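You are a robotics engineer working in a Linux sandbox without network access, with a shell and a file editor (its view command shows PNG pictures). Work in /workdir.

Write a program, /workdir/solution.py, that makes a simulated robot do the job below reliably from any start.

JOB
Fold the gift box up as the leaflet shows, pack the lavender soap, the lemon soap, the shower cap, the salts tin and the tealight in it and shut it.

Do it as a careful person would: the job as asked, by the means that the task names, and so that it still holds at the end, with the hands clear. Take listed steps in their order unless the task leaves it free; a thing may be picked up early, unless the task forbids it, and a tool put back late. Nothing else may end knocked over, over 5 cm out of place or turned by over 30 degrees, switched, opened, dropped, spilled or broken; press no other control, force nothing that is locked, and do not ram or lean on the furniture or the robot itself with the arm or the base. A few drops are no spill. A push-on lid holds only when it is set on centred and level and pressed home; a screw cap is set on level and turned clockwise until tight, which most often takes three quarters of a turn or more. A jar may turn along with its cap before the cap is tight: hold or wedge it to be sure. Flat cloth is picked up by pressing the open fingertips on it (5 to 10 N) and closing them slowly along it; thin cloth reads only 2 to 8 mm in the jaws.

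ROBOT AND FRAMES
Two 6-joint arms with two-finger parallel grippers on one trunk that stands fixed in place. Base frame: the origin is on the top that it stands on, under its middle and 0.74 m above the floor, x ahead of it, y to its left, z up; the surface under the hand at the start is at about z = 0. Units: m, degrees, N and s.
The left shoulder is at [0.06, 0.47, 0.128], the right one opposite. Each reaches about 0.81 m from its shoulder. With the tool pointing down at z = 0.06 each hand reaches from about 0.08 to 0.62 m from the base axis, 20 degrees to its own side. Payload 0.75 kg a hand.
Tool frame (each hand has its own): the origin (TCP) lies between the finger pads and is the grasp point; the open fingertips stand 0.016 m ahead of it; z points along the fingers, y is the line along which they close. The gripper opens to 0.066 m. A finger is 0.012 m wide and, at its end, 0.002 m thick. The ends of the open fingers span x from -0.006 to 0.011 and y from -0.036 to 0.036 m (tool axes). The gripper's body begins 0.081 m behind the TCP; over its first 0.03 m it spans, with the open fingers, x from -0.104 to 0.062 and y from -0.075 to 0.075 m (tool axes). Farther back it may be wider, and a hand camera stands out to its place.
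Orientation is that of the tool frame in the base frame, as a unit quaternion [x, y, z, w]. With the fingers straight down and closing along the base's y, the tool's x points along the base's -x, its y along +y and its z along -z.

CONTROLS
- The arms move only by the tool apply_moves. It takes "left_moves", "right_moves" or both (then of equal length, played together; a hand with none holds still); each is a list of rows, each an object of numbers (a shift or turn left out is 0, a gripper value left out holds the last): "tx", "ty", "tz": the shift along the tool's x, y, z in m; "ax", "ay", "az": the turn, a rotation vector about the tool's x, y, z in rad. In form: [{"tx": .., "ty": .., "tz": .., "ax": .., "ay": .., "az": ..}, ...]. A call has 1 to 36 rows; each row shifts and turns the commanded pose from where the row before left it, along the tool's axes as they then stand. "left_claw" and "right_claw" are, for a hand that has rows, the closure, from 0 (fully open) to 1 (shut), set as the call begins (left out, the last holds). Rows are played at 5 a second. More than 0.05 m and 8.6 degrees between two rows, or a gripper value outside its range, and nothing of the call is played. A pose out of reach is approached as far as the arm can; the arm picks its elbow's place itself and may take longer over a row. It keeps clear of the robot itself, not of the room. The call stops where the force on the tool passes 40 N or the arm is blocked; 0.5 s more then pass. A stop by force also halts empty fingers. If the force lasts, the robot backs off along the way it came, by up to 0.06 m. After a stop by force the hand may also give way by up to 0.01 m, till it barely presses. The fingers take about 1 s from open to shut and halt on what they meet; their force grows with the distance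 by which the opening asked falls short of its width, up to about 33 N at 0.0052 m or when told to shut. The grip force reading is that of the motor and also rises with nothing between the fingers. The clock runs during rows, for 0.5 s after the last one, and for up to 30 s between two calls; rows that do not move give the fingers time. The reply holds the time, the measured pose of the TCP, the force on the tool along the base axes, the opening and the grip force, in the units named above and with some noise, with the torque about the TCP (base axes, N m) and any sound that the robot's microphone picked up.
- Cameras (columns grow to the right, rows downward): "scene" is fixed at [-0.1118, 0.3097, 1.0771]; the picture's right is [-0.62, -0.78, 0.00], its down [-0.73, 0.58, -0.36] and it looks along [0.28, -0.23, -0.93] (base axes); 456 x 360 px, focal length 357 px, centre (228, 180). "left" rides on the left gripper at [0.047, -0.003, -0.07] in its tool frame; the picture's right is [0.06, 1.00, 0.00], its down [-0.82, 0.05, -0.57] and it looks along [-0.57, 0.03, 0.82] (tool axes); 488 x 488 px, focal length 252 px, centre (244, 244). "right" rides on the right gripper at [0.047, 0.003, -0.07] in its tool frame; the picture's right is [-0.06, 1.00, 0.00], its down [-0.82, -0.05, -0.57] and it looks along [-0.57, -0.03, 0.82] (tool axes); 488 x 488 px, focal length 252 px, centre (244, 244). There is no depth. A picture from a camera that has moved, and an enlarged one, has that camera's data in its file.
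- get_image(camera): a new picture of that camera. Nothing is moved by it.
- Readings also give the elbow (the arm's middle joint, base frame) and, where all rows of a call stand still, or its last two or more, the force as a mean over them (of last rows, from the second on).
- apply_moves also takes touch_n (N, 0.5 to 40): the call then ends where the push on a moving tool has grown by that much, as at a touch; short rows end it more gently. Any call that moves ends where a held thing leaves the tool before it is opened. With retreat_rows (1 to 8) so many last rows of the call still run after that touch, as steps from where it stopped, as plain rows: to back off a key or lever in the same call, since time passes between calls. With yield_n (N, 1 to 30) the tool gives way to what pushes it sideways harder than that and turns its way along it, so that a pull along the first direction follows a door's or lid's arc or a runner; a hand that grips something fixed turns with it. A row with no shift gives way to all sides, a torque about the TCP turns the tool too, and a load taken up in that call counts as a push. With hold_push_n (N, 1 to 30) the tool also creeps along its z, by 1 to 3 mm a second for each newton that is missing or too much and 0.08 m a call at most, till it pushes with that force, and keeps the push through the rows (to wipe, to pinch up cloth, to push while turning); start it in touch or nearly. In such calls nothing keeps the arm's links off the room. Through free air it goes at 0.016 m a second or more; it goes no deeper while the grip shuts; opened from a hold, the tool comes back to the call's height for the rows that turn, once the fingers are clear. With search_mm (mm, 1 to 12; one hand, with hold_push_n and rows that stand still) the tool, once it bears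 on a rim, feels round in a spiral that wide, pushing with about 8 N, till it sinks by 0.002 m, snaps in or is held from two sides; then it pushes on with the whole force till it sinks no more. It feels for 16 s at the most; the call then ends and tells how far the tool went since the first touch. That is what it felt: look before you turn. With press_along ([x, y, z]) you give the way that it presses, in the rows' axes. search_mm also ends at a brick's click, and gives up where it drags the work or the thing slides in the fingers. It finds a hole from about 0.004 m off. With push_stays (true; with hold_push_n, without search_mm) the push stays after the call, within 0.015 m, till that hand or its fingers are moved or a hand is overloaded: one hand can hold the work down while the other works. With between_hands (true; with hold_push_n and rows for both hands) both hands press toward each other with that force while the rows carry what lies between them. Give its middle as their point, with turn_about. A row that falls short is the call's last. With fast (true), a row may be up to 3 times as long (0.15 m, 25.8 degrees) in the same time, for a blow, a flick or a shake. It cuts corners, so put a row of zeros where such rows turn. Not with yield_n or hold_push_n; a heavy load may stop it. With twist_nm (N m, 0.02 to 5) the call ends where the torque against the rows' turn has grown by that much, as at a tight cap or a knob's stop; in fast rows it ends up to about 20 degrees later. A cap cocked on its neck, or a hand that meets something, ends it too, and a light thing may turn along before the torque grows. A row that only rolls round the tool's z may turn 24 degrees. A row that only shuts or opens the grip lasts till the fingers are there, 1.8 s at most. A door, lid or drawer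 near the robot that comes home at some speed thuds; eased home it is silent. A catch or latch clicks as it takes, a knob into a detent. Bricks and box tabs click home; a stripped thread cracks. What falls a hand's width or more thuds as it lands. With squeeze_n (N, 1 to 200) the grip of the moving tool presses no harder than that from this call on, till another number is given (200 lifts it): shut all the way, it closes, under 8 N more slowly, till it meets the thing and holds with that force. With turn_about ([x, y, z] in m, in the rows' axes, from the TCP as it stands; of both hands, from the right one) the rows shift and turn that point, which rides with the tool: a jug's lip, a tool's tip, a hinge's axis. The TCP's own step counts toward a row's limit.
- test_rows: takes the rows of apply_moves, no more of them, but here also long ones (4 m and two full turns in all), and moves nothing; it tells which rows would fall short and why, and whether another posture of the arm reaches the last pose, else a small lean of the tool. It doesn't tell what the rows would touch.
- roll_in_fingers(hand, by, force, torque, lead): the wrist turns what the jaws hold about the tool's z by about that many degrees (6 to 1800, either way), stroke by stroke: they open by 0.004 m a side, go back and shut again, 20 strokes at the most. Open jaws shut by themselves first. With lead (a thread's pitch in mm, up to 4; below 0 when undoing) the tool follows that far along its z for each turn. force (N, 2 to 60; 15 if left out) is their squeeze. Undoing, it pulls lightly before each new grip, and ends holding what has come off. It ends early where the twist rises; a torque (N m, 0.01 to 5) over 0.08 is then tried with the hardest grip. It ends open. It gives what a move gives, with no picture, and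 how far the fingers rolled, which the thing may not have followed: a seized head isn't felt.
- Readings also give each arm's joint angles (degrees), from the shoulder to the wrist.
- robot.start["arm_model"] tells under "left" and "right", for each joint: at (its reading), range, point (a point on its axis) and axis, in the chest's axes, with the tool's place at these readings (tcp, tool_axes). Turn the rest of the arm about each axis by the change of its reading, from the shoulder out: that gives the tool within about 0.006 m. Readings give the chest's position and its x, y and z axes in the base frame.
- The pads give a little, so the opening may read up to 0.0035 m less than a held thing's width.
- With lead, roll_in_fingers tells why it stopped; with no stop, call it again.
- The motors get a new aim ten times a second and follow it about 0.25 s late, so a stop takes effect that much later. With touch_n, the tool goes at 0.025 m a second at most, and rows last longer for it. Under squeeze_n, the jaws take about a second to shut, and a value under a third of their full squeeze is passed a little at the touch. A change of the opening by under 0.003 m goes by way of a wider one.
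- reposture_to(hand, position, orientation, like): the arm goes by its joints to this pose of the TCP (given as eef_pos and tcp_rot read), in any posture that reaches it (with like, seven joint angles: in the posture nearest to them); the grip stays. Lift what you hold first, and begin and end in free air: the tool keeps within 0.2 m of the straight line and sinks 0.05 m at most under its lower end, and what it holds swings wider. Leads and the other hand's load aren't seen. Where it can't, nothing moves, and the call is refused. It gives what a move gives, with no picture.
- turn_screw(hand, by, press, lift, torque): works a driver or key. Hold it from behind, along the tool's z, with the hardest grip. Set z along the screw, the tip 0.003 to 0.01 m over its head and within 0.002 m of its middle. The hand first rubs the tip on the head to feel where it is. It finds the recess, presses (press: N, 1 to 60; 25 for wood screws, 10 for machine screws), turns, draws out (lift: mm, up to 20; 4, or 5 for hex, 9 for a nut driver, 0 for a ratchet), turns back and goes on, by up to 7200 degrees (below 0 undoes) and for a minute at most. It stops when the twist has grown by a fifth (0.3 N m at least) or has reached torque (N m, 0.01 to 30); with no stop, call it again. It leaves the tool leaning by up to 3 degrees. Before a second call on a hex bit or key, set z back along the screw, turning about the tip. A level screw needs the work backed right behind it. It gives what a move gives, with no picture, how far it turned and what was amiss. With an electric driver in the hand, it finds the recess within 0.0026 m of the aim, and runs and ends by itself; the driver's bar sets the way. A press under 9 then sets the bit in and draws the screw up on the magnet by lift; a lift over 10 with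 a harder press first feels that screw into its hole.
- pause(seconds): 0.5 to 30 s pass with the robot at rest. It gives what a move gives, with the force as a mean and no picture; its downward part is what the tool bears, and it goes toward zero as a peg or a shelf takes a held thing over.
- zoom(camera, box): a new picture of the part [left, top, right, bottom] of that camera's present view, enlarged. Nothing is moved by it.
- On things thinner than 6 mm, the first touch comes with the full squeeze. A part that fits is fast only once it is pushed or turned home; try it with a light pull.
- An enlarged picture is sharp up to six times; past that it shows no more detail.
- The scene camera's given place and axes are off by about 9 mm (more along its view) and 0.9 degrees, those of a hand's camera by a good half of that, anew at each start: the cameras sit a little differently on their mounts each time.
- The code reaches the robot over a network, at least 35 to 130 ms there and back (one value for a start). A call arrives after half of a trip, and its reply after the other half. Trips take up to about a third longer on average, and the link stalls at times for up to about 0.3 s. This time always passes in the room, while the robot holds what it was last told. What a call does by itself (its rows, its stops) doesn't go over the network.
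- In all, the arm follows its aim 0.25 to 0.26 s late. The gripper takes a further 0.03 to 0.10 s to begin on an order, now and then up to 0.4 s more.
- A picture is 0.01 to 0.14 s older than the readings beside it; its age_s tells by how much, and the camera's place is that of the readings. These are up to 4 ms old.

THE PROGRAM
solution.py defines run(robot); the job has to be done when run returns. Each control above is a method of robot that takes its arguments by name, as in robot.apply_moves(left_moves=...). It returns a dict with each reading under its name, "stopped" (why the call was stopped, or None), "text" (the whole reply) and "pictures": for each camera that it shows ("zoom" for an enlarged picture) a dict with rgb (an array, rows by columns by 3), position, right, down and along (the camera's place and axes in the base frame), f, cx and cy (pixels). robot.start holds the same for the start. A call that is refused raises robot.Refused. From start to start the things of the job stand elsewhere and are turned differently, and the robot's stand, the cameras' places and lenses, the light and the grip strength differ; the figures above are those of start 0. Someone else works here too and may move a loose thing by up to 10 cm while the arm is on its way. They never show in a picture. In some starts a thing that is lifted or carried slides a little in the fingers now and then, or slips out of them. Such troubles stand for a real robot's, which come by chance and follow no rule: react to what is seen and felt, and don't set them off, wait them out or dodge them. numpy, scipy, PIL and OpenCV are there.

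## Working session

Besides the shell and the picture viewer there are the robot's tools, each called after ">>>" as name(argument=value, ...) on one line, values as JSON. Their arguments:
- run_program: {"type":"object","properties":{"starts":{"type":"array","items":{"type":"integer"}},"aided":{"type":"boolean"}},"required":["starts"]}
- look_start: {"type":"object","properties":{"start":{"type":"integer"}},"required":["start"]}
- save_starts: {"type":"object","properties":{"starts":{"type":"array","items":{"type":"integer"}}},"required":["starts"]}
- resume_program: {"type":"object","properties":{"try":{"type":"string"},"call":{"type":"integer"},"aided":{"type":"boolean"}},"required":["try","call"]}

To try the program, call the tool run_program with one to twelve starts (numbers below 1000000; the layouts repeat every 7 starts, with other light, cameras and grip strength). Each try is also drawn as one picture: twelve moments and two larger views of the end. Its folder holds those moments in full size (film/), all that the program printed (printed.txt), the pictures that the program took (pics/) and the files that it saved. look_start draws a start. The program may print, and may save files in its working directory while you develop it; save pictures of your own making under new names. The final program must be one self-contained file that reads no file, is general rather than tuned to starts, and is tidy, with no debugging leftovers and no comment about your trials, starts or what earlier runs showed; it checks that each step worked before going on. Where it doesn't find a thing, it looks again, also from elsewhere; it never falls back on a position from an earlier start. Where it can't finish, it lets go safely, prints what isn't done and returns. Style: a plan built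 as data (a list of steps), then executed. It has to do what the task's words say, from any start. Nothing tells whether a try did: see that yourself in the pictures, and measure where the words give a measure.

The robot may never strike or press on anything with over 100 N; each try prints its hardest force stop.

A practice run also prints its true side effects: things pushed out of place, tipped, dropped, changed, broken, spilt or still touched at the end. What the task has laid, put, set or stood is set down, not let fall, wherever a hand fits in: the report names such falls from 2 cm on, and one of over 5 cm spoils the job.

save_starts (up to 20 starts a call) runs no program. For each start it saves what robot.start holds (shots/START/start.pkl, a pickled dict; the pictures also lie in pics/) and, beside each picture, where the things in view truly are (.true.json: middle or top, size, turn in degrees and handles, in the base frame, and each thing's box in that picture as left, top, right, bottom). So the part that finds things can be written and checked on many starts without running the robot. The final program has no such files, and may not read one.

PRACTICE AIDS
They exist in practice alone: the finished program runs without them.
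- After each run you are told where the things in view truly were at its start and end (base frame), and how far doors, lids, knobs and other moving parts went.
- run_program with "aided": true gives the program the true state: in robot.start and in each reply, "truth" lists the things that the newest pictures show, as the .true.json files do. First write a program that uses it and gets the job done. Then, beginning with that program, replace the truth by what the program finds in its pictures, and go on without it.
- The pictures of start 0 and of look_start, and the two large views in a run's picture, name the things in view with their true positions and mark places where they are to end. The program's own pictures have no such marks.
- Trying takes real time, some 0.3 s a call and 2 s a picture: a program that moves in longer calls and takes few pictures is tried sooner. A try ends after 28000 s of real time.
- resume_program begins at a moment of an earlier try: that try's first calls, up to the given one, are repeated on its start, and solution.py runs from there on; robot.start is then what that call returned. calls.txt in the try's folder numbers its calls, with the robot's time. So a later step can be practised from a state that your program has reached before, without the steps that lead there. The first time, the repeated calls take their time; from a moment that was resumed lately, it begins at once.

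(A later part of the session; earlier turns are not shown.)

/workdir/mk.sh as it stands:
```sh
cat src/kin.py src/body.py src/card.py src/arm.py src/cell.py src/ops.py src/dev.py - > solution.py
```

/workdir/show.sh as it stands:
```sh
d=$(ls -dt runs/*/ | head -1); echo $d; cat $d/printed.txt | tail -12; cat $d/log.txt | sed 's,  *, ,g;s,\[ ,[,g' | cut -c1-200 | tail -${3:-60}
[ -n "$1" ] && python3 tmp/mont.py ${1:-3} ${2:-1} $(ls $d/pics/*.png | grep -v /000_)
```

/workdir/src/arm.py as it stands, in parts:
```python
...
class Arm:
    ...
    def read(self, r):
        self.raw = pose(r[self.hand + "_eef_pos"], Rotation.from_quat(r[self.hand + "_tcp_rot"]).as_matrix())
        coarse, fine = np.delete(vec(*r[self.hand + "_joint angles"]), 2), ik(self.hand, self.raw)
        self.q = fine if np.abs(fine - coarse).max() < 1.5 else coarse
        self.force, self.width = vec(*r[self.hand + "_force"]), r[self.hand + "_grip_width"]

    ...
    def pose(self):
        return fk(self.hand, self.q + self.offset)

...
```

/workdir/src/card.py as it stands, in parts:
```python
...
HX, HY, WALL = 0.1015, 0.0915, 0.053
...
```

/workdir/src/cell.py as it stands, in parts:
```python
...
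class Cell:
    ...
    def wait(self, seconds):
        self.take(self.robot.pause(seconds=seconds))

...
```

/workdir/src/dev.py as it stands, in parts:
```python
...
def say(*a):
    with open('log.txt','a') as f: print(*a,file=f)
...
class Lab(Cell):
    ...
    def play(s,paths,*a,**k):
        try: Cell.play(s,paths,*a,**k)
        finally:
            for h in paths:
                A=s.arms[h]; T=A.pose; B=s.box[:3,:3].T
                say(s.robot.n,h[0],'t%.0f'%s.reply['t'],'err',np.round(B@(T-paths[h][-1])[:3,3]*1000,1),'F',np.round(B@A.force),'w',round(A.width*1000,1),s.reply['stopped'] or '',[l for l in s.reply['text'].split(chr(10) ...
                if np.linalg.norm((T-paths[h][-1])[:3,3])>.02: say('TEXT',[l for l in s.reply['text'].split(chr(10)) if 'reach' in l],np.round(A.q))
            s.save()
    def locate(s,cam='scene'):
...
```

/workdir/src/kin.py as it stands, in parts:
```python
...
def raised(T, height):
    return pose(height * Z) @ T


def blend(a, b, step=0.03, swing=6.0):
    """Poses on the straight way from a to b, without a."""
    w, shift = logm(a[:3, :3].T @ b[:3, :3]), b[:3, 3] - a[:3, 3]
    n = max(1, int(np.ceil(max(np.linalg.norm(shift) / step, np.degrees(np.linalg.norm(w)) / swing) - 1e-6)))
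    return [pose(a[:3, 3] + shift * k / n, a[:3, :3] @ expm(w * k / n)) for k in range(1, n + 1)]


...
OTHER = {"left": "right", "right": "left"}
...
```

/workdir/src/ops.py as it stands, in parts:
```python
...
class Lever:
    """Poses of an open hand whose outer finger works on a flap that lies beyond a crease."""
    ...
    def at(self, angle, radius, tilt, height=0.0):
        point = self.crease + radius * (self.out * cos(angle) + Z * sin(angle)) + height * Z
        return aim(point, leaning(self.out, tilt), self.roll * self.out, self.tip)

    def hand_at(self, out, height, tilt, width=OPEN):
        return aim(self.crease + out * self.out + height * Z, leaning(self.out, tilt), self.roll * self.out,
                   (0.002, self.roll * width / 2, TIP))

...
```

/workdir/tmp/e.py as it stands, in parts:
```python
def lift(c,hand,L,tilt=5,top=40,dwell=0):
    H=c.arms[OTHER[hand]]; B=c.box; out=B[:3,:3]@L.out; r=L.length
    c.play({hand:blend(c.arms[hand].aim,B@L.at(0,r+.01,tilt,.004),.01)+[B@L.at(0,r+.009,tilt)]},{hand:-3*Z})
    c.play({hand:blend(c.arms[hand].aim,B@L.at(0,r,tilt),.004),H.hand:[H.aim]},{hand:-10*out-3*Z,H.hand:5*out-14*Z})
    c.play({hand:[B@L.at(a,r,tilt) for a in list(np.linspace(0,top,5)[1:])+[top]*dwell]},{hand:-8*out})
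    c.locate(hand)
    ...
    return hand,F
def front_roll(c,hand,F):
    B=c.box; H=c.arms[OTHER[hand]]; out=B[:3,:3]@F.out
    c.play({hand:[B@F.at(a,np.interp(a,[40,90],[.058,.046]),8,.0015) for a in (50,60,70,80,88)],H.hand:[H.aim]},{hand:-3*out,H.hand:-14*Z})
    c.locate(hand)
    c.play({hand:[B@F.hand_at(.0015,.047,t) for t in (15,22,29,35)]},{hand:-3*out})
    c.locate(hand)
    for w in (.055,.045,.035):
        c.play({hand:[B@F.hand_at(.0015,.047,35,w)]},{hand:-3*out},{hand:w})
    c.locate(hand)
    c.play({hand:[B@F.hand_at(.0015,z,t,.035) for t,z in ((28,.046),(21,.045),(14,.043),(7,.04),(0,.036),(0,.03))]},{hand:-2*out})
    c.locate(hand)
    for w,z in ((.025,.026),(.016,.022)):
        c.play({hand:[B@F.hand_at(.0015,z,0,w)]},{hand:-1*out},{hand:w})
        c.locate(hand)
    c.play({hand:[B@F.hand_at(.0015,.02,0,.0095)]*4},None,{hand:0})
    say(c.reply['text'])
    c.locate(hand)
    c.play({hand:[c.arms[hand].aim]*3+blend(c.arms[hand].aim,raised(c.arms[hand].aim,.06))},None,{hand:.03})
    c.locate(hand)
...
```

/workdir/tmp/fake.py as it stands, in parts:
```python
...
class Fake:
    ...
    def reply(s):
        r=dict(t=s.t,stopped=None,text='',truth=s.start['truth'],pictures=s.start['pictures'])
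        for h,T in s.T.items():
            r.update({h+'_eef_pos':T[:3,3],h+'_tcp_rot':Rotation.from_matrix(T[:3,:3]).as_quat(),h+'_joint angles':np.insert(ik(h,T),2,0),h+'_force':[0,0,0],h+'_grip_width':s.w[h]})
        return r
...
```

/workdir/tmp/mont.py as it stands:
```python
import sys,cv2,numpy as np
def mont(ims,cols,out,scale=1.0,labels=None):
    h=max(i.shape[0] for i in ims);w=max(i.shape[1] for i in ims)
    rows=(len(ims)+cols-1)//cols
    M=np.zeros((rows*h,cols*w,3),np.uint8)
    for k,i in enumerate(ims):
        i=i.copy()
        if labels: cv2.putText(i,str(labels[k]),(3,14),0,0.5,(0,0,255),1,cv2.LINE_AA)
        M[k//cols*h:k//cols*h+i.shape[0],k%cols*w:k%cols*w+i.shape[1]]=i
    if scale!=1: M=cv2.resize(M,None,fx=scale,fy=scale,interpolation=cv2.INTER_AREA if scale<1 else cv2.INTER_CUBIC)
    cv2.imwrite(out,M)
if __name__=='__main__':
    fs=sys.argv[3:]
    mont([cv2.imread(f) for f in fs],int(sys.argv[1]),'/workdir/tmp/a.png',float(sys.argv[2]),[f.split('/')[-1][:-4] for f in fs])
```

>>> resume_program(try="033_start4", call=143, aided=true)

```text
start 4: the program ran to its end; ended at 307 s after 16 calls; force stops 0; side effects: welcome inner is still touched; welcome back is still touched; picture: runs/034_start4/film.png
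truly, at the start (base frame, m): gift box middle [0.229, -0.203, 0.002], turned -8.0 degrees; lavender soap middle [0.191, 0.353, 0.01], turned 120.0 degrees; gift box inside top [0.229, -0.201, 0.003], turned -8.0 degrees; lemon soap middle [0.132, 0.243, 0.01], turned -162.0 degrees; shower cap middle [0.236, 0.468, 0.009], turned -178.0 degrees; salts tin middle [0.221, 0.24, 0.01], turned 62.0 degrees; tealight middle [0.394, 0.271, 0.009], turned 116.0 degrees; gift box right front ear middle [0.339, -0.337, 0.002], turned to -0.0 degrees (shut 90.0, open 0.0); gift box inner wall middle [0.204, -0.379, 0.002], turned to -0.0 degrees (shut 90.0, open 0.0); gift box wall top middle [0.208, -0.35, 0.002], turned to -0.0 degrees (shut 90.0, open 0.0); gift box front wall middle [0.212, -0.32, 0.002], turned to -0.0 degrees (shut 90.0, open 0.0); gift box right side middle [0.355, -0.221, 0.002], turned to 0.0 degrees (shut 90.0, open 0.0); gift box left front ear middle [0.085, -0.301, 0.002], turned to -0.0 degrees (shut 90.0, open 0.0); gift box right back ear middle [0.372, -0.105, 0.002], turned to 0.0 degrees (shut 90.0, open 0.0)
truly, at the end (base frame, m): gift box middle [0.266, -0.148, 0.002], turned -7.0 degrees; lavender soap middle [0.191, 0.353, 0.01], turned 120.0 degrees; gift box inside top [0.267, -0.147, 0.003], turned -7.0 degrees; lemon soap middle [0.132, 0.243, 0.01], turned -162.0 degrees; shower cap middle [0.236, 0.468, 0.009], turned -178.0 degrees; salts tin middle [0.219, 0.246, 0.01], turned 65.0 degrees; tealight middle [0.394, 0.271, 0.009], turned 116.0 degrees; gift box inner wall middle [0.258, -0.217, 0.044], turned to 111.3 degrees (shut 90.0, open 0.0); gift box wall top middle [0.256, -0.238, 0.058], turned to 18.9 degrees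 (shut 90.0, open 0.0); gift box back wall middle [0.281, -0.031, 0.001], turned to 0.0 degrees (shut 90.0, open 0.0); gift box left back ear middle [0.202, -0.052, 0.031], turned to 90.9 degrees (shut 90.0, open 0.0); gift box lid middle [0.294, 0.081, 0.002], turned to -0.0 degrees (shut 90.0, open 0.0); gift box right side middle [0.37, -0.161, 0.028], turned to 83.8 degrees (shut 90.0, open 0.0); gift box left side middle [0.163, -0.136, 0.028], turned to 83.8 degrees (shut 90.0, open 0.0); gift box left lid wing middle [0.178, 0.099, 0.002], turned to 0.1 degrees (shut 90.0, open 0.0); gift box right lid wing middle [0.412, 0.07, 0.002], turned to 0.4 degrees (shut 90.0, open 0.0)
truly, parts that move: gift box right front ear turns from 90 (shut) to 0 (open) degrees: -0 at the start, -0 to 98.1 on the way, 90.7 at the end; gift box inner wall turns from 90 (shut) to 0 (open) degrees: -0 at the start, -0 to 111.3 on the way, 111.3 at the end; gift box wall top turns from 90 (shut) to 0 (open) degrees: -0 at the start, -0 to 18.9 on the way, 18.9 at the end; gift box front wall turns from 90 (shut) to 0 (open) degrees: -0 at the start, -0 to 91.4 on the way, 90.2 at the end; gift box right side turns from 90 (shut) to 0 (open) degrees: 0 at the start, 0 to 83.8 on the way, 83.8 at the end; gift box left front ear turns from 90 (shut) to 0 (open) degrees: -0 at the start, -0 to 97.7 on the way, 90.7 at the end; gift box right back ear turns from 90 (shut) to 0 (open) degrees: 0 at the start, 0 to 91.9 on the way, 91.9 at the end; gift box back wall turns from 90 (shut) to 0 (open) degrees: 0 at the start, 0 to 0.7 on the way, 0 at the end
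```

```bash
cd /workdir; sh show.sh 4 0.7 56
```

```text
runs/034_start4/
144 r t298 err [1.3 -0.4 0.2] F [2. -0. 2.] w 34.4 
 * 145 right [0.266 -0.148] -6.9 0 {'top': 12.8, 'inner': 80.5, 'front': 89.7}
146 r t299 err [1.3 -0.4 1. ] F [0. -2. 2.] w 34.6 
 * 147 right [0.266 -0.148] -6.9 0 {'top': 14.5, 'inner': 86.5, 'front': 91.4}
148 r t301 err [1.1 0. 4.2] F [-2. -6. 8.] w 34.2 
 * 149 right [0.266 -0.148] -6.9 0 {'top': 14.9, 'inner': 87.9}
150 r t302 err [1.2 0. 6.6] F [-2. -5. 11.] w 34.1 
 * 151 right [0.266 -0.148] -6.9 0 {'inner': 90.7, 'front ear+': 97.2, 'front ear-': 96.6}
152 r t304 err [1.3 0.2 8. ] F [-1. -4. 16.] w 33.9 
 * 153 right [0.266 -0.148] -6.9 0 {'inner': 95.4, 'front ear+': 96.0, 'front ear-': 95.4, 'side+': 82.7}
154 r t305 err [0.5 0.3 1.1] F [1. 0. 4.] w 34.8 
 * 155 right [0.266 -0.148] -6.9 0 {'top': 18.5, 'inner': 109.0, 'front': 90.3, 'front ear+': 91.0, 'front ear-': 90.9, 'side+': 83.6}
156 r t307 err [0.3 0.8 2.3] F [1. 1. 6.] w 34.9 
 * 157 right [0.266 -0.148] -6.9 0 {'inner': 111.3}
 * 159 left [0.266 -0.148] -6.9 0 {}
```

View /workdir/tmp/a.png

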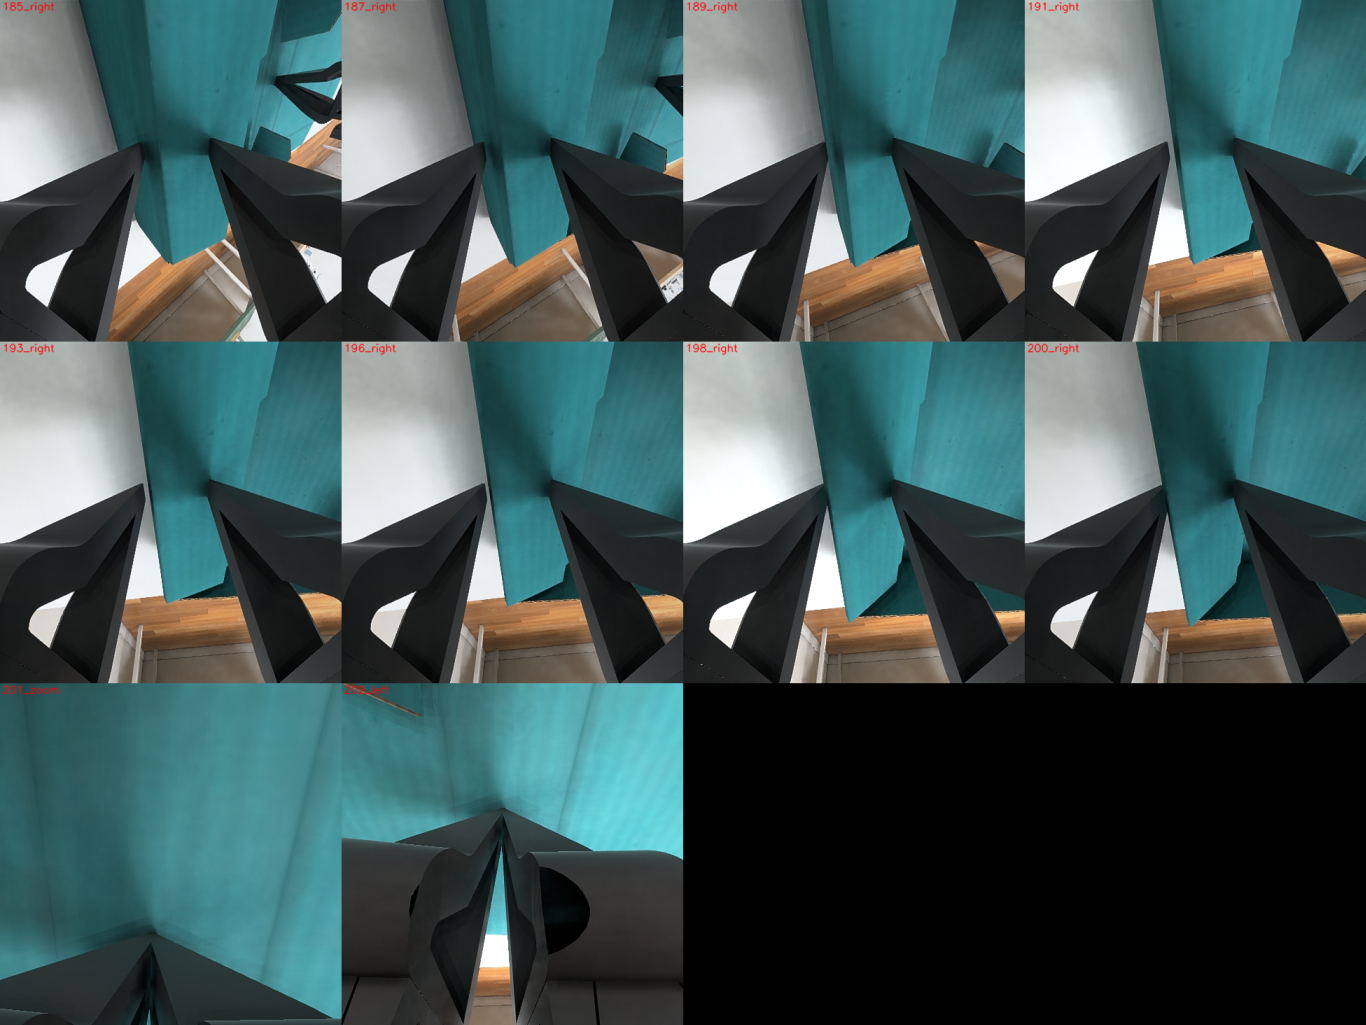

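```bash
cd /workdir
cat tmp/x1.py - > tmp/e.py <<'EOF'
def run(robot):
    c=Lab(robot,('034_start4',159)); hand='right'
    F=Lever((0,-HY),-Y,.058,1); F.roll=1 if (c.box[:3,:3]@F.out)@c.arms['right'].pose[:3,1]>0 else -1
    F=Lever((0,-HY),-Y,.058,F.roll); B=c.box; out=B[:3,:3]@F.out
    for w,z in ((.028,.031),(.022,.027),(.016,.024)):
        c.play({hand:[B@F.hand_at(.002,z,0,w)]},None,{hand:w})
        c.locate(hand)
    c.play({hand:[B@F.hand_at(.0015,.022,0,.0095)]*4},None,{hand:0})
    say(c.reply['text'][-400:]); say(list(c.reply))
    c.locate(hand)
    c.play({hand:[c.arms[hand].aim]*3+blend(c.arms[hand].aim,raised(c.arms[hand].aim,.08))},None,{hand:.03})
    c.locate(hand); c.locate()
EOF
sh mk.sh < tmp/e.py
```

```text
(no output)
```

>>> resume_program(try="034_start4", call=159, aided=true)

```text
start 4: the program ran to its end; ended at 318 s after 11 calls; force stops 0; side effects: welcome back is still touched; picture: runs/035_start4/film.png
truly, at the start (base frame, m): gift box middle [0.229, -0.203, 0.002], turned -8.0 degrees; lavender soap middle [0.191, 0.353, 0.01], turned 120.0 degrees; gift box inside top [0.229, -0.201, 0.003], turned -8.0 degrees; lemon soap middle [0.132, 0.243, 0.01], turned -162.0 degrees; shower cap middle [0.236, 0.468, 0.009], turned -178.0 degrees; salts tin middle [0.221, 0.24, 0.01], turned 62.0 degrees; tealight middle [0.394, 0.271, 0.009], turned 116.0 degrees; gift box right front ear middle [0.339, -0.337, 0.002], turned to -0.0 degrees (shut 90.0, open 0.0); gift box inner wall middle [0.204, -0.379, 0.002], turned to -0.0 degrees (shut 90.0, open 0.0); gift box wall top middle [0.208, -0.35, 0.002], turned to -0.0 degrees (shut 90.0, open 0.0); gift box front wall middle [0.212, -0.32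, 0.002], turned to -0.0 degrees (shut 90.0, open 0.0); gift box right side middle [0.355, -0.221, 0.002], turned to 0.0 degrees (shut 90.0, open 0.0); gift box left front ear middle [0.085, -0.301, 0.002], turned to -0.0 degrees (shut 90.0, open 0.0); gift box right back ear middle [0.372, -0.105, 0.002], turned to 0.0 degrees (shut 90.0, open 0.0)
truly, at the end (base frame, m): gift box middle [0.266, -0.148, 0.002], turned -7.0 degrees; lavender soap middle [0.191, 0.353, 0.01], turned 120.0 degrees; gift box inside top [0.267, -0.147, 0.003], turned -7.0 degrees; lemon soap middle [0.132, 0.243, 0.01], turned -162.0 degrees; shower cap middle [0.236, 0.468, 0.009], turned -178.0 degrees; salts tin middle [0.219, 0.246, 0.01], turned 65.0 degrees; tealight middle [0.394, 0.271, 0.009], turned 116.0 degrees; gift box back wall middle [0.281, -0.031, 0.001], turned to 0.0 degrees (shut 90.0, open 0.0); gift box inner wall middle [0.254, -0.251, 0.063], turned to 72.4 degrees (shut 90.0, open 0.0); gift box wall top middle [0.251, -0.273, 0.047], turned to 24.6 degrees (shut 90.0, open 0.0); gift box left back ear middle [0.201, -0.052, 0.032], turned to 90.9 degrees (shut 90.0, open 0.0); gift box right back ear middle [0.353, -0.071, 0.032], turned to 91.8 degrees (shut 90.0, open 0.0); gift box front wall middle [0.253, -0.256, 0.023], turned to 51.9 degrees (shut 90.0, open 0.0); gift box left front ear middle [0.18, -0.228, 0.032], turned to 88.5 degrees (shut 90.0, open 0.0); gift box right front ear middle [0.331, -0.246, 0.032], turned to 88.6 degrees (shut 90.0, open 0.0); gift box lid middle [0.294, 0.081, 0.002], turned to 0.0 degrees (shut 90.0, open 0.0)
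truly, parts that move: gift box right front ear turns from 90 (shut) to 0 (open) degrees: -0 at the start, -0 to 88.6 on the way, 88.6 at the end; gift box inner wall turns from 90 (shut) to 0 (open) degrees: -0 at the start, -0 to 124 on the way, 72.4 at the end; gift box wall top turns from 90 (shut) to 0 (open) degrees: -0 at the start, -0 to 54 on the way, 24.6 at the end; gift box front wall turns from 90 (shut) to 0 (open) degrees: -0 at the start, -0 to 91.4 on the way, 51.9 at the end; gift box right side turns from 90 (shut) to 0 (open) degrees: 0 at the start, 0 to 87.4 on the way, 82.2 at the end; gift box left front ear turns from 90 (shut) to 0 (open) degrees: -0 at the start, -0 to 88.5 on the way, 88.5 at the end; gift box right back ear turns from 90 (shut) to 0 (open) degrees: 0 at the start, 0 to 91.9 on the way, 91.8 at the end; gift box back wall turns from 90 (shut) to 0 (open) degrees: 0 at the start, 0 to 0 on the way, 0 at the end
```

```bash
cd /workdir; sh show.sh 3 0.7 56
```

```text
runs/035_start4/
160 r t309 err [0.5 1.8 4.3] F [-1. -0. 10.] w 29.6 
 * 161 right [0.266 -0.148] -6.9 0 {'inner': 115.6, 'top': 21.0, 'side+': 84.5, 'side-': 84.5}
162 r t311 err [0.7 2.3 5.9] F [0. 2. 10.] w 24.9 
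 * 163 right [0.266 -0.148] -6.9 0 {'inner': 118.7, 'top': 26.7, 'front': 89.6, 'side+': 85.5, 'side-': 85.5}
164 r t312 err [1.1 2.9 5.3] F [1. 1. 11.] w 18.8 
 * 165 right [0.267 -0.148] -6.9 0 {'inner': 124.0, 'top': 33.4, 'front': 90.3, 'side+': 86.6, 'side-': 86.6}
166 r t315 err [1. 0.9 3. ] F [-1. -2. 6.] w 9.3 
ght_force: [-1.0, -2.2, 5.5]
right_ft_torque: [-0.08, -0.01, 0.04]
right_grip_width: 0.0093
right_gripper_force: 20.6
right_joint angles: [50.2, 1.6, 0.0, 126.7, -0.3, 50.6, 54.8]
right_elbow: [0.1032, -0.4163, 0.4276]
right joints allow a turn about the tool's z of: [120.0, -230.0]
chest position: [0.0002, -0.0, 0.1279]
chest axes: [[1.0, 0.0, 0.0002], [0.0, 1.0, -0.0001], [-0.0002, 0.0001, 1.0]]
['stopped', 'text', 't', 'left_eef_pos', 'left_tcp_rot', 'left_force', 'left_ft_torque', 'left_grip_width', 'left_gripper_force', 'left_joint angles', 'left_elbow', 'right_eef_pos', 'right_tcp_rot', '
 * 167 right [0.267 -0.148] -6.9 0 {'inner': 123.1, 'top': 54.0, 'side+': 87.4, 'side-': 87.4}
168 r t317 err [-1.6 -0.7 -0.3] F [-0. -1. -2.] w 29.5 
 * 169 right [0.266 -0.148] -6.9 0 {'inner': 72.4, 'top': 24.6, 'side-': 81.7, 'side+': 82.2}
 * 170 scene [0.266 -0.148] -6.9 0 {'front': 51.9, 'front ear-': 88.5, 'front ear+': 88.6}
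```

View /workdir/tmp/a.png

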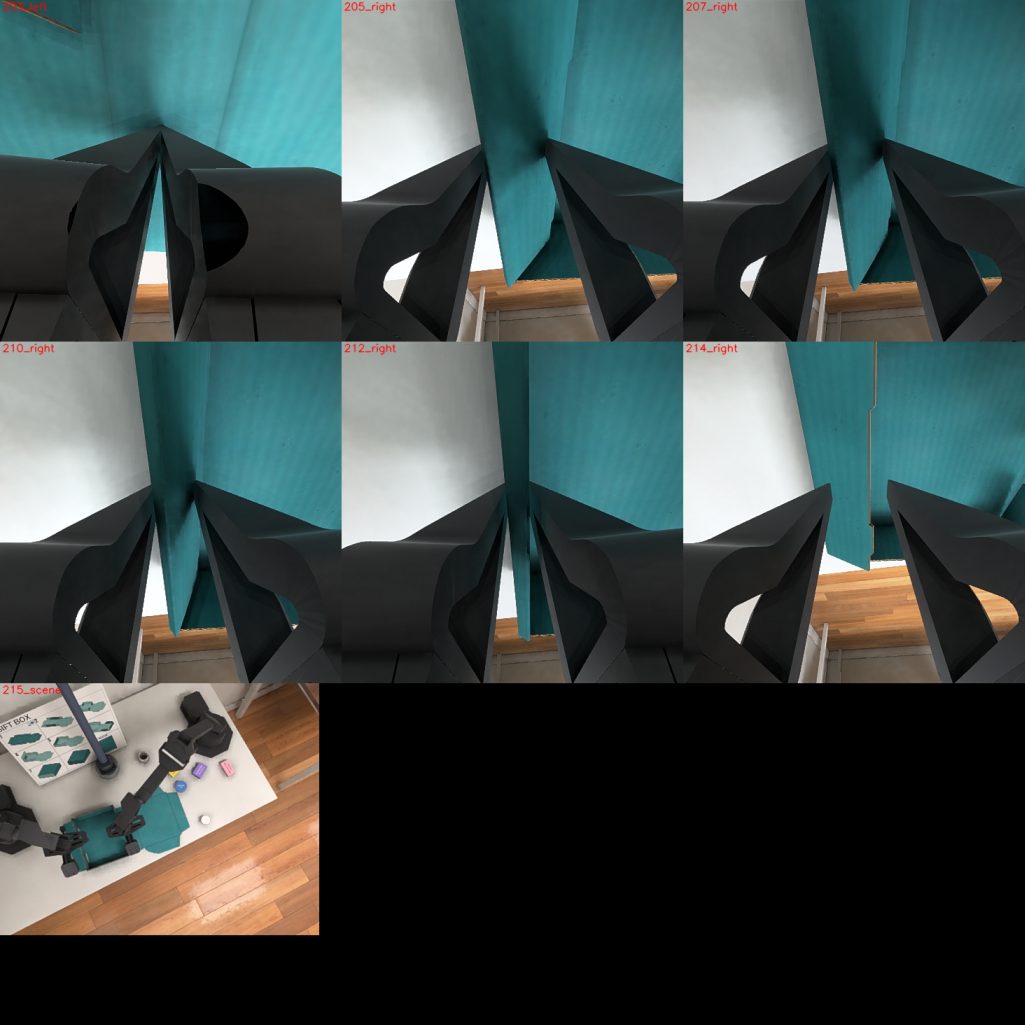

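```bash
cd /workdir; cat tmp/x1.py - > tmp/e.py <<'EOF'
def run(robot):
    c=Lab(robot,('035_start4',167)); hand='right'
    c.wait(6); c.locate(hand)
    T=c.arms[hand].aim
    for k,f in enumerate((10,18,26)):
        c.play({hand:[raised(T,-.002*k)]*2},{hand:-f*Z}); c.locate(hand)
    c.wait(5); c.locate(hand)
    c.play({hand:[T]*3},None)
    c.play({hand:[T]*3+blend(T,raised(T,.08))},None,{hand:.03})
    c.locate(hand); c.locate()
EOF
sh mk.sh < tmp/e.py
```

```text
(no output)
```

>>> resume_program(try="035_start4", call=167, aided=true)

```text
start 4: the program ran to its end; ended at 336 s after 14 calls; force stops 0; side effects: welcome back is still touched; picture: runs/036_start4/film.png
truly, at the start (base frame, m): gift box middle [0.229, -0.203, 0.002], turned -8.0 degrees; lavender soap middle [0.191, 0.353, 0.01], turned 120.0 degrees; gift box inside top [0.229, -0.201, 0.003], turned -8.0 degrees; lemon soap middle [0.132, 0.243, 0.01], turned -162.0 degrees; shower cap middle [0.236, 0.468, 0.009], turned -178.0 degrees; salts tin middle [0.221, 0.24, 0.01], turned 62.0 degrees; tealight middle [0.394, 0.271, 0.009], turned 116.0 degrees; gift box right front ear middle [0.339, -0.337, 0.002], turned to -0.0 degrees (shut 90.0, open 0.0); gift box inner wall middle [0.204, -0.379, 0.002], turned to -0.0 degrees (shut 90.0, open 0.0); gift box wall top middle [0.208, -0.35, 0.002], turned to -0.0 degrees (shut 90.0, open 0.0); gift box front wall middle [0.212, -0.32, 0.002], turned to -0.0 degrees (shut 90.0, open 0.0); gift box right side middle [0.355, -0.221, 0.002], turned to 0.0 degrees (shut 90.0, open 0.0); gift box left front ear middle [0.085, -0.301, 0.002], turned to -0.0 degrees (shut 90.0, open 0.0); gift box right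 back ear middle [0.372, -0.105, 0.002], turned to 0.0 degrees (shut 90.0, open 0.0)
truly, at the end (base frame, m): gift box middle [0.265, -0.149, 0.002], turned -7.0 degrees; lavender soap middle [0.191, 0.353, 0.01], turned 120.0 degrees; gift box inside top [0.265, -0.148, 0.003], turned -7.0 degrees; lemon soap middle [0.132, 0.243, 0.01], turned -162.0 degrees; shower cap middle [0.236, 0.468, 0.009], turned -178.0 degrees; salts tin middle [0.219, 0.246, 0.01], turned 65.0 degrees; tealight middle [0.394, 0.271, 0.009], turned 116.0 degrees; gift box back wall middle [0.28, -0.032, 0.002], turned to 0.0 degrees (shut 90.0, open 0.0); gift box inner wall middle [0.252, -0.249, 0.06], turned to 72.3 degrees (shut 90.0, open 0.0); gift box wall top middle [0.249, -0.273, 0.047], turned to 34.1 degrees (shut 90.0, open 0.0); gift box left back ear middle [0.201, -0.053, 0.032], turned to 90.9 degrees (shut 90.0, open 0.0); gift box right back ear middle [0.352, -0.073, 0.032], turned to 91.8 degrees (shut 90.0, open 0.0); gift box front wall middle [0.251, -0.257, 0.023], turned to 52.0 degrees (shut 90.0, open 0.0); gift box right front ear middle [0.329, -0.247, 0.032], turned to 88.4 degrees (shut 90.0, open 0.0); gift box lid middle [0.295, 0.08, 0.002], turned to 0.0 degrees (shut 90.0, open 0.0); gift box left side middle [0.161, -0.136, 0.028], turned to 81.7 degrees (shut 90.0, open 0.0)
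truly, parts that move: gift box right front ear turns from 90 (shut) to 0 (open) degrees: -0 at the start, -0 to 88.4 on the way, 88.4 at the end; gift box inner wall turns from 90 (shut) to 0 (open) degrees: -0 at the start, -0 to 123.9 on the way, 72.3 at the end; gift box wall top turns from 90 (shut) to 0 (open) degrees: -0 at the start, -0 to 62.6 on the way, 34.1 at the end; gift box front wall turns from 90 (shut) to 0 (open) degrees: -0 at the start, -0 to 90.5 on the way, 52 at the end; gift box right side turns from 90 (shut) to 0 (open) degrees: 0 at the start, 0 to 88 on the way, 82.2 at the end; gift box left front ear turns from 90 (shut) to 0 (open) degrees: -0 at the start, -0 to -0 on the way, -0 at the end; gift box right back ear turns from 90 (shut) to 0 (open) degrees: 0 at the start, 0 to 91.8 on the way, 91.8 at the end; gift box back wall turns from 90 (shut) to 0 (open) degrees: 0 at the start, 0 to 2.1 on the way, 0 at the end
```

```bash
cd /workdir; sh show.sh 3 0.7 56
```

```text
runs/036_start4/
 * 169 right [0.267 -0.148] -6.9 0 {'inner': 119.9, 'top': 59.5, 'side+': 87.8, 'side-': 87.8}
170 r t323 err [0.8 0.5 2.1] F [-0. 0. 15.] w 8.3 
 * 171 right [0.267 -0.148] -6.9 0 {'inner': 119.4, 'top': 60.1}
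172 r t325 err [0.4 0.3 0.2] F [4. 6. 19.] w 8.3 
 * 173 right [0.267 -0.148] -6.9 0 {'inner': 118.9, 'top': 60.6}
174 r t326 err [-0.8 0.2 -4.3] F [4. 11. 21.] w 8.4 
 * 175 right [0.266 -0.149] -6.9 0 {'inner': 118.5, 'top': 61.1}
 * 177 right [0.266 -0.149] -6.9 0 {'inner': 117.1, 'top': 62.6}
178 r t334 err [-2.4 0.1 -2.3] F [-2. 3. -4.] w 8.5 
179 r t336 err [-2.1 -0.5 -2.2] F [-0. -0. -2.] w 29.7 
 * 180 right [0.265 -0.149] -7.4 0 {'inner': 72.3, 'top': 34.1, 'side-': 81.7, 'side+': 82.2}
 * 181 scene [0.265 -0.149] -7.4 0 {'front': 52.0, 'front ear+': 88.4}
```

```bash
cd /workdir
python3 - <<'EOF'
s=open('tmp/x1.py').read()
s=s[:s.index('def front_roll')]
s+='''
def front_roll(c,hand,F):
    B=c.box; H=c.arms[OTHER[hand]]; out=B[:3,:3]@F.out
    c.play({hand:[B@F.at(a,np.interp(a,[40,90],[.058,.046]),8,.0015) for a in (50,60,70,80,84)],H.hand:[H.aim]},{hand:-2*out,H.hand:-14*Z})
    c.locate(hand)
    c.play({hand:[B@F.hand_at(.005,.047,t) for t in (15,22,29,35)]})
    c.locate(hand)
    for w in (.055,.045,.035):
        c.play({hand:[B@F.hand_at(.005,.047,35,w)]},None,{hand:w})
    c.locate(hand)
    for t,z,w in ((20,.045,.035),(8,.042,.034),(0,.036,.031),(0,.030,.026),(0,.026,.02),(0,.023,.014)):
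        c.play({hand:blend(c.arms[hand].aim,B@F.hand_at(.003,z,t,w))},None,{hand:w})
        c.locate(hand)
    c.play({hand:[B@F.hand_at(.0015,.02,0,.0095)]*4},None,{hand:0})
    c.locate(hand)
    c.play({hand:[c.arms[hand].aim]*3+blend(c.arms[hand].aim,raised(c.arms[hand].aim,.06))},None,{hand:.03})
    c.locate(hand)
'''
open('tmp/x1.py','w').write(s)
EOF
cat tmp/x1.py - > tmp/e.py <<'EOF'
def run(robot):
    c=Lab(robot,('031_start4',131)); hand='right'
    F=Lever((0,-HY),-Y,.058,1); F.roll=1 if (c.box[:3,:3]@F.out)@c.arms['right'].pose[:3,1]>0 else -1
    F=Lever((0,-HY),-Y,.058,F.roll); B=c.box; out=B[:3,:3]@F.out
    c.play({hand:[B@F.hand_at(u,z,5) for u,z in ((.09,.04),(.09,.025),(.085,.02),(.078,.02),(.07,.015),(.066,.01))]}); c.locate(hand)
    lift(c,hand,F); front_roll(c,hand,F)
EOF
sh mk.sh < tmp/e.py
```

```text
(no output)
```

>>> resume_program(try="031_start4", call=131, aided=true)

```text
start 4: the program crashed; ended at 290 s after 4 calls; force stops 1, the hardest at 44 N; side effects: welcome inner is still touched; picture: runs/037_start4/film.png
truly, at the start (base frame, m): gift box middle [0.229, -0.203, 0.002], turned -8.0 degrees; lavender soap middle [0.191, 0.353, 0.01], turned 120.0 degrees; gift box inside top [0.229, -0.201, 0.003], turned -8.0 degrees; lemon soap middle [0.132, 0.243, 0.01], turned -162.0 degrees; shower cap middle [0.236, 0.468, 0.009], turned -178.0 degrees; salts tin middle [0.221, 0.24, 0.01], turned 62.0 degrees; tealight middle [0.394, 0.271, 0.009], turned 116.0 degrees; gift box right front ear middle [0.339, -0.337, 0.002], turned to -0.0 degrees (shut 90.0, open 0.0); gift box inner wall middle [0.204, -0.379, 0.002], turned to -0.0 degrees (shut 90.0, open 0.0); gift box wall top middle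 [0.208, -0.35, 0.002], turned to -0.0 degrees (shut 90.0, open 0.0); gift box front wall middle [0.212, -0.32, 0.002], turned to -0.0 degrees (shut 90.0, open 0.0); gift box right side middle [0.355, -0.221, 0.002], turned to 0.0 degrees (shut 90.0, open 0.0); gift box left front ear middle [0.085, -0.301, 0.002], turned to -0.0 degrees (shut 90.0, open 0.0); gift box right back ear middle [0.372, -0.105, 0.002], turned to 0.0 degrees (shut 90.0, open 0.0)
truly, at the end (base frame, m): gift box middle [0.266, -0.148, 0.002], turned -7.0 degrees; lavender soap middle [0.191, 0.353, 0.01], turned 120.0 degrees; gift box inside top [0.266, -0.146, 0.004], turned -7.0 degrees; lemon soap middle [0.132, 0.243, 0.01], turned -162.0 degrees; shower cap middle [0.236, 0.468, 0.009], turned -178.0 degrees; salts tin middle [0.219, 0.246, 0.01], turned 65.0 degrees; tealight middle [0.394, 0.271, 0.009], turned 116.0 degrees; gift box back wall middle [0.281, -0.031, 0.002], turned to 0.6 degrees (shut 90.0, open 0.0); gift box front wall middle [0.252, -0.265, 0.002], turned to -2.3 degrees (shut 90.0, open 0.0); gift box wall top middle [0.248, -0.295, 0.002], turned to 0.0 degrees (shut 90.0, open 0.0); gift box inner wall middle [0.244, -0.324, 0.002], turned to 1.8 degrees (shut 90.0, open 0.0); gift box left back ear middle [0.201, -0.051, 0.032], turned to 91.0 degrees (shut 90.0, open 0.0); gift box right back ear middle [0.353, -0.07, 0.032], turned to 91.9 degrees (shut 90.0, open 0.0); gift box right front ear middle [0.331, -0.243, 0.034], turned to 93.4 degrees (shut 90.0, open 0.0); gift box left front ear middle [0.18, -0.225, 0.034], turned to 91.4 degrees (shut 90.0, open 0.0); gift box lid middle [0.295, 0.082, 0.002], turned to 0.0 degrees (shut 90.0, open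 0.0)
truly, parts that move: gift box right front ear turns from 90 (shut) to 0 (open) degrees: -0 at the start, -0 to 93.4 on the way, 93.4 at the end; gift box inner wall turns from 90 (shut) to 0 (open) degrees: -0 at the start, -0 to 22.6 on the way, 1.8 at the end; gift box wall top turns from 90 (shut) to 0 (open) degrees: -0 at the start, -0 to 58.6 on the way, 0 at the end; gift box front wall turns from 90 (shut) to 0 (open) degrees: -0 at the start, -2.3 to 10.8 on the way, -2.3 at the end; gift box right side turns from 90 (shut) to 0 (open) degrees: 0 at the start, 0 to 82.1 on the way, 82.1 at the end; gift box left front ear turns from 90 (shut) to 0 (open) degrees: -0 at the start, -0 to 91.4 on the way, 91.4 at the end; gift box right back ear turns from 90 (shut) to 0 (open) degrees: 0 at the start, 0 to 91.9 on the way, 91.9 at the end; gift box left back ear turns from 90 (shut) to 0 (open) degrees: 91 at the start, 91 to 91 on the way, 91 at the end
Traceback (most recent call last):
  File "solution.py", line 770, in run
    lift(c,hand,F); front_roll(c,hand,F)
    ~~~~^^^^^^^^^^
  File "solution.py", line 661, in lift
    c.play({hand:blend(c.arms[hand].aim,B@L.at(0,r,tilt),.004),H.hand:[H.aim]},{hand:-10*out-3*Z,H.hand:5*out-14*Z})
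    ~~~~~~^^^^^^^^^^^^^^^^^^^^^^^^^^^^^^^^^^^^^^^^^^^^^^^^^^^^^^^^^^^^^^^^^^^^^^^^^^^^^^^^^^^^^^^^^^^^^^^^^^^^^^^^^^
  File "solution.py", line 634, in play
    try: Cell.play(s,paths,*a,**k)
         ~~~~~~~~~^^^^^^^^^^^^^^^^
  File "solution.py", line 400, in play
    raise Trouble(self.reply["stopped"])
<run_path>.Trouble: stopped in row 4 (right hand): the force on the tool passed its limit at 44 N (the readings are from after the stop); the commanded pose is now the measured one
```

```bash
cd /workdir; sh show.sh 5 0.5 56
```

```text
runs/037_start4/
  File "solution.py", line 770, in run
    lift(c,hand,F); front_roll(c,hand,F)
    ~~~~^^^^^^^^^^
  File "solution.py", line 661, in lift
    c.play({hand:blend(c.arms[hand].aim,B@L.at(0,r,tilt),.004),H.hand:[H.aim]},{hand:-10*out-3*Z,H.hand:5*out-14*Z})
    ~~~~~~^^^^^^^^^^^^^^^^^^^^^^^^^^^^^^^^^^^^^^^^^^^^^^^^^^^^^^^^^^^^^^^^^^^^^^^^^^^^^^^^^^^^^^^^^^^^^^^^^^^^^^^^^^
  File "solution.py", line 634, in play
    try: Cell.play(s,paths,*a,**k)
         ~~~~~~~~~^^^^^^^^^^^^^^^^
  File "solution.py", line 400, in play
    raise Trouble(self.reply["stopped"])
<run_path>.Trouble: stopped in row 4 (right hand): the force on the tool passed its limit at 44 N (the readings are from after the stop); the commanded pose is now the measured one
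132 r t287 err [0.6 -0.2 0.5] F [-2. -0. 4.] w 66.0 
 * 133 right [0.266 -0.148] -6.9 0 {'back': 0.5, 'front': -2.1, 'top': 21.8, 'inner': 4.3}
134 r t289 err [0.8 -0.7 3.2] F [-0. -3. 19.] w 66.0 
135 r t290 err [1.3 -9. 2.8] F [0. -0. 9.] w 66.0 stopped in row 4 (right hand): the force on the tool passed its limit at 44 N (the readings are from after the stop); the commanded pose is now the me
135 l t290 err [0.4 2. 2.2] F [-1. 3. 1.] w 0.1 stopped in row 4 (right hand): the force on the tool passed its limit at 44 N (the readings are from after the stop); the commanded pose is now the meas
```

```bash
cd /workdir; cat tmp/x1.py - > tmp/e.py <<'EOF'
def run(robot):
    c=Lab(robot,('031_start4',129)); hand='right'
    F=Lever((0,-HY),-Y,.058,1); F.roll=1 if (c.box[:3,:3]@F.out)@c.arms['right'].pose[:3,1]>0 else -1
    F=Lever((0,-HY),-Y,.058,F.roll); B=c.box; out=B[:3,:3]@F.out
    c.play({hand:[B@F.hand_at(u,z,5) for u,z in ((.01,.07),(.05,.075),(.095,.075),(.095,.05),(.095,.025),(.085,.02),(.078,.02),(.07,.015),(.066,.01))]}); c.locate(hand)
    lift(c,hand,F); front_roll(c,hand,F)
EOF
sh mk.sh < tmp/e.py
```

```text
(no output)
```

>>> resume_program(try="031_start4", call=129, aided=true)

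```text
start 4: the program crashed; ended at 306 s after 21 calls; force stops 1, the hardest at 60 N; side effects: welcome front is still touched; welcome inner is still touched; picture: runs/038_start4/film.png
truly, at the start (base frame, m): gift box middle [0.229, -0.203, 0.002], turned -8.0 degrees; lavender soap middle [0.191, 0.353, 0.01], turned 120.0 degrees; gift box inside top [0.229, -0.201, 0.003], turned -8.0 degrees; lemon soap middle [0.132, 0.243, 0.01], turned -162.0 degrees; shower cap middle [0.236, 0.468, 0.009], turned -178.0 degrees; salts tin middle [0.221, 0.24, 0.01], turned 62.0 degrees; tealight middle [0.394, 0.271, 0.009], turned 116.0 degrees; gift box right front ear middle [0.339, -0.337, 0.002], turned to -0.0 degrees (shut 90.0, open 0.0); gift box inner wall middle [0.204, -0.379, 0.002], turned to -0.0 degrees (shut 90.0, open 0.0); gift box wall top middle [0.208, -0.35, 0.002], turned to -0.0 degrees (shut 90.0, open 0.0); gift box front wall middle [0.212, -0.32, 0.002], turned to -0.0 degrees (shut 90.0, open 0.0); gift box right side middle [0.355, -0.221, 0.002], turned to 0.0 degrees (shut 90.0, open 0.0); gift box left front ear middle [0.085, -0.301, 0.002], turned to -0.0 degrees (shut 90.0, open 0.0); gift box right back ear middle [0.372, -0.105, 0.002], turned to 0.0 degrees (shut 90.0, open 0.0)
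truly, at the end (base frame, m): gift box middle [0.266, -0.148, 0.002], turned -7.0 degrees; lavender soap middle [0.191, 0.353, 0.01], turned 120.0 degrees; gift box inside top [0.267, -0.146, 0.003], turned -7.0 degrees; lemon soap middle [0.132, 0.243, 0.01], turned -162.0 degrees; shower cap middle [0.236, 0.468, 0.009], turned -178.0 degrees; salts tin middle [0.219, 0.246, 0.01], turned 65.0 degrees; tealight middle [0.394, 0.271, 0.009], turned 116.0 degrees; gift box back wall middle [0.281, -0.031, 0.002], turned to 0.0 degrees (shut 90.0, open 0.0); gift box wall top middle [0.256, -0.235, 0.056], turned to 70.4 degrees (shut 90.0, open 0.0); gift box inner wall middle [0.259, -0.207, 0.055], turned to 24.2 degrees (shut 90.0, open 0.0); gift box front wall middle [0.255, -0.239, 0.028], turned to 90.2 degrees (shut 90.0, open 0.0); gift box left back ear middle [0.204, -0.052, 0.03], turned to 90.9 degrees (shut 90.0, open 0.0); gift box right back ear middle [0.35, -0.07, 0.03], turned to 91.9 degrees (shut 90.0, open 0.0); gift box right front ear middle [0.33, -0.239, 0.03], turned to 100.8 degrees (shut 90.0, open 0.0); gift box lid middle [0.295, 0.082, 0.002], turned to -0.0 degrees (shut 90.0, open 0.0); gift box right side middle [0.369, -0.161, 0.028], turned to 86.5 degrees (shut 90.0, open 0.0)
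truly, parts that move: gift box right front ear turns from 90 (shut) to 0 (open) degrees: -0 at the start, -0 to 106 on the way, 100.8 at the end; gift box inner wall turns from 90 (shut) to 0 (open) degrees: -0 at the start, -0 to 36.7 on the way, 24.2 at the end; gift box wall top turns from 90 (shut) to 0 (open) degrees: -0 at the start, -0 to 72.4 on the way, 70.4 at the end; gift box front wall turns from 90 (shut) to 0 (open) degrees: -0 at the start, -0.1 to 92.2 on the way, 90.2 at the end; gift box right side turns from 90 (shut) to 0 (open) degrees: 0 at the start, 0 to 86.5 on the way, 86.5 at the end; gift box left front ear turns from 90 (shut) to 0 (open) degrees: -0 at the start, -0 to 105.1 on the way, 99.3 at the end; gift box right back ear turns from 90 (shut) to 0 (open) degrees: 0 at the start, 0 to 91.9 on the way, 91.9 at the end; gift box left back ear turns from 90 (shut) to 0 (open) degrees: 91 at the start, 90.9 to 91 on the way, 90.9 at the end
Traceback (most recent call last):
  File "solution.py", line 770, in run
    lift(c,hand,F); front_roll(c,hand,F)
                    ~~~~~~~~~~^^^^^^^^^^
  File "solution.py", line 759, in front_roll
    c.play({hand:blend(c.arms[hand].aim,B@F.hand_at(.003,z,t,w))},None,{hand:w})
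    ~~~~~~^^^^^^^^^^^^^^^^^^^^^^^^^^^^^^^^^^^^^^^^^^^^^^^^^^^^^^^^^^^^^^^^^^^^^^
  File "solution.py", line 634, in play
    try: Cell.play(s,paths,*a,**k)
         ~~~~~~~~~^^^^^^^^^^^^^^^^
  File "solution.py", line 400, in play
    raise Trouble(self.reply["stopped"])
<run_path>.Trouble: stopped in row 2 (right hand): the force on the tool passed its limit at 60 N (the readings are from after the stop); the commanded pose is now the measured one
```

```bash
cd /workdir; sh show.sh 5 0.5 56
```

```text
runs/038_start4/
  File "solution.py", line 770, in run
    lift(c,hand,F); front_roll(c,hand,F)
                    ~~~~~~~~~~^^^^^^^^^^
  File "solution.py", line 759, in front_roll
    c.play({hand:blend(c.arms[hand].aim,B@F.hand_at(.003,z,t,w))},None,{hand:w})
    ~~~~~~^^^^^^^^^^^^^^^^^^^^^^^^^^^^^^^^^^^^^^^^^^^^^^^^^^^^^^^^^^^^^^^^^^^^^^
  File "solution.py", line 634, in play
    try: Cell.play(s,paths,*a,**k)
         ~~~~~~~~~^^^^^^^^^^^^^^^^
  File "solution.py", line 400, in play
    raise Trouble(self.reply["stopped"])
<run_path>.Trouble: stopped in row 2 (right hand): the force on the tool passed its limit at 60 N (the readings are from after the stop); the commanded pose is now the measured one
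130 r t286 err [0.1 -0.9 -0.8] F [-1. -2. 1.] w 66.0 
 * 131 right [0.266 -0.148] -6.9 0 {'top': 60.6, 'inner': 8.4}
132 r t288 err [-1.2 -2.5 0.4] F [-3. -4. 17.] w 66.0 
133 r t289 err [0.2 2.9 1. ] F [-2. -10. 2.] w 66.0 
133 l t289 err [0.4 2. 2.1] F [1. 5. 22.] w 0.1 
134 r t291 err [0.5 -1.5 -2.1] F [-1. -11. -1.] w 66.0 
 * 135 right [0.266 -0.148] -6.9 3 {'back': 2.6, 'inner': 8.8, 'front': 26.8, 'top': 68.7}
136 r t293 err [0.3 1.9 6.2] F [-3. -6. 12.] w 66.0 
136 l t293 err [0.4 2. 2.1] F [-1. 3. 18.] w 0.1 
 * 137 right [0.266 -0.148] -6.9 0 {'back': 0.0, 'top': 58.4, 'front': 86.7, 'front ear-': 94.3}
138 r t296 err [1.2 3.5 8.7] F [-4. -2. 15.] w 64.1 
 * 139 right [0.266 -0.148] -6.9 0 {'top': 56.0, 'front': 90.1, 'front ear+': 97.3, 'front ear-': 98.7}
140 r t297 err [1.2 5. 8.4] F [-3. -1. 19.] w 52.6 
141 r t298 err [1.3 4.7 8.2] F [-5. 0. 19.] w 42.2 
142 r t299 err [1.4 5.5 8.3] F [-7. -1. 20.] w 32.7 
 * 143 right [0.266 -0.148] -6.9 0 {'top': 54.9, 'front': 92.2, 'front ear+': 105.9, 'front ear-': 105.0}
144 r t301 err [1.5 3.2 10.4] F [-6. -7. 17.] w 34.0 
 * 145 right [0.266 -0.148] -6.9 0 {'inner': 16.8, 'front': 91.5, 'front ear+': 99.6, 'front ear-': 100.8}
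146 r t303 err [1.4 4.2 13. ] F [-5. -6. 23.] w 35.8 
 * 147 right [0.266 -0.148] -6.9 0 {'top': 64.9, 'inner': 21.0, 'front ear+': 101.5, 'front ear-': 101.9}
148 r t305 err [1.5 3.9 19. ] F [-9. -11. 32.] w 32.9 
 * 149 right [0.266 -0.148] -6.9 0 {'top': 60.1, 'inner': 36.4, 'front ear+': 100.6, 'front ear-': 100.9}
150 r t306 err [1.6 7.7 25.4] F [0. -0. 11.] w 40.5 stopped in row 2 (right hand): the force on the tool passed its limit at 60 N (the readings are from after the stop); the commanded pose is now the 
TEXT [] [51. -1. 123. 0. 55. 56.]
```

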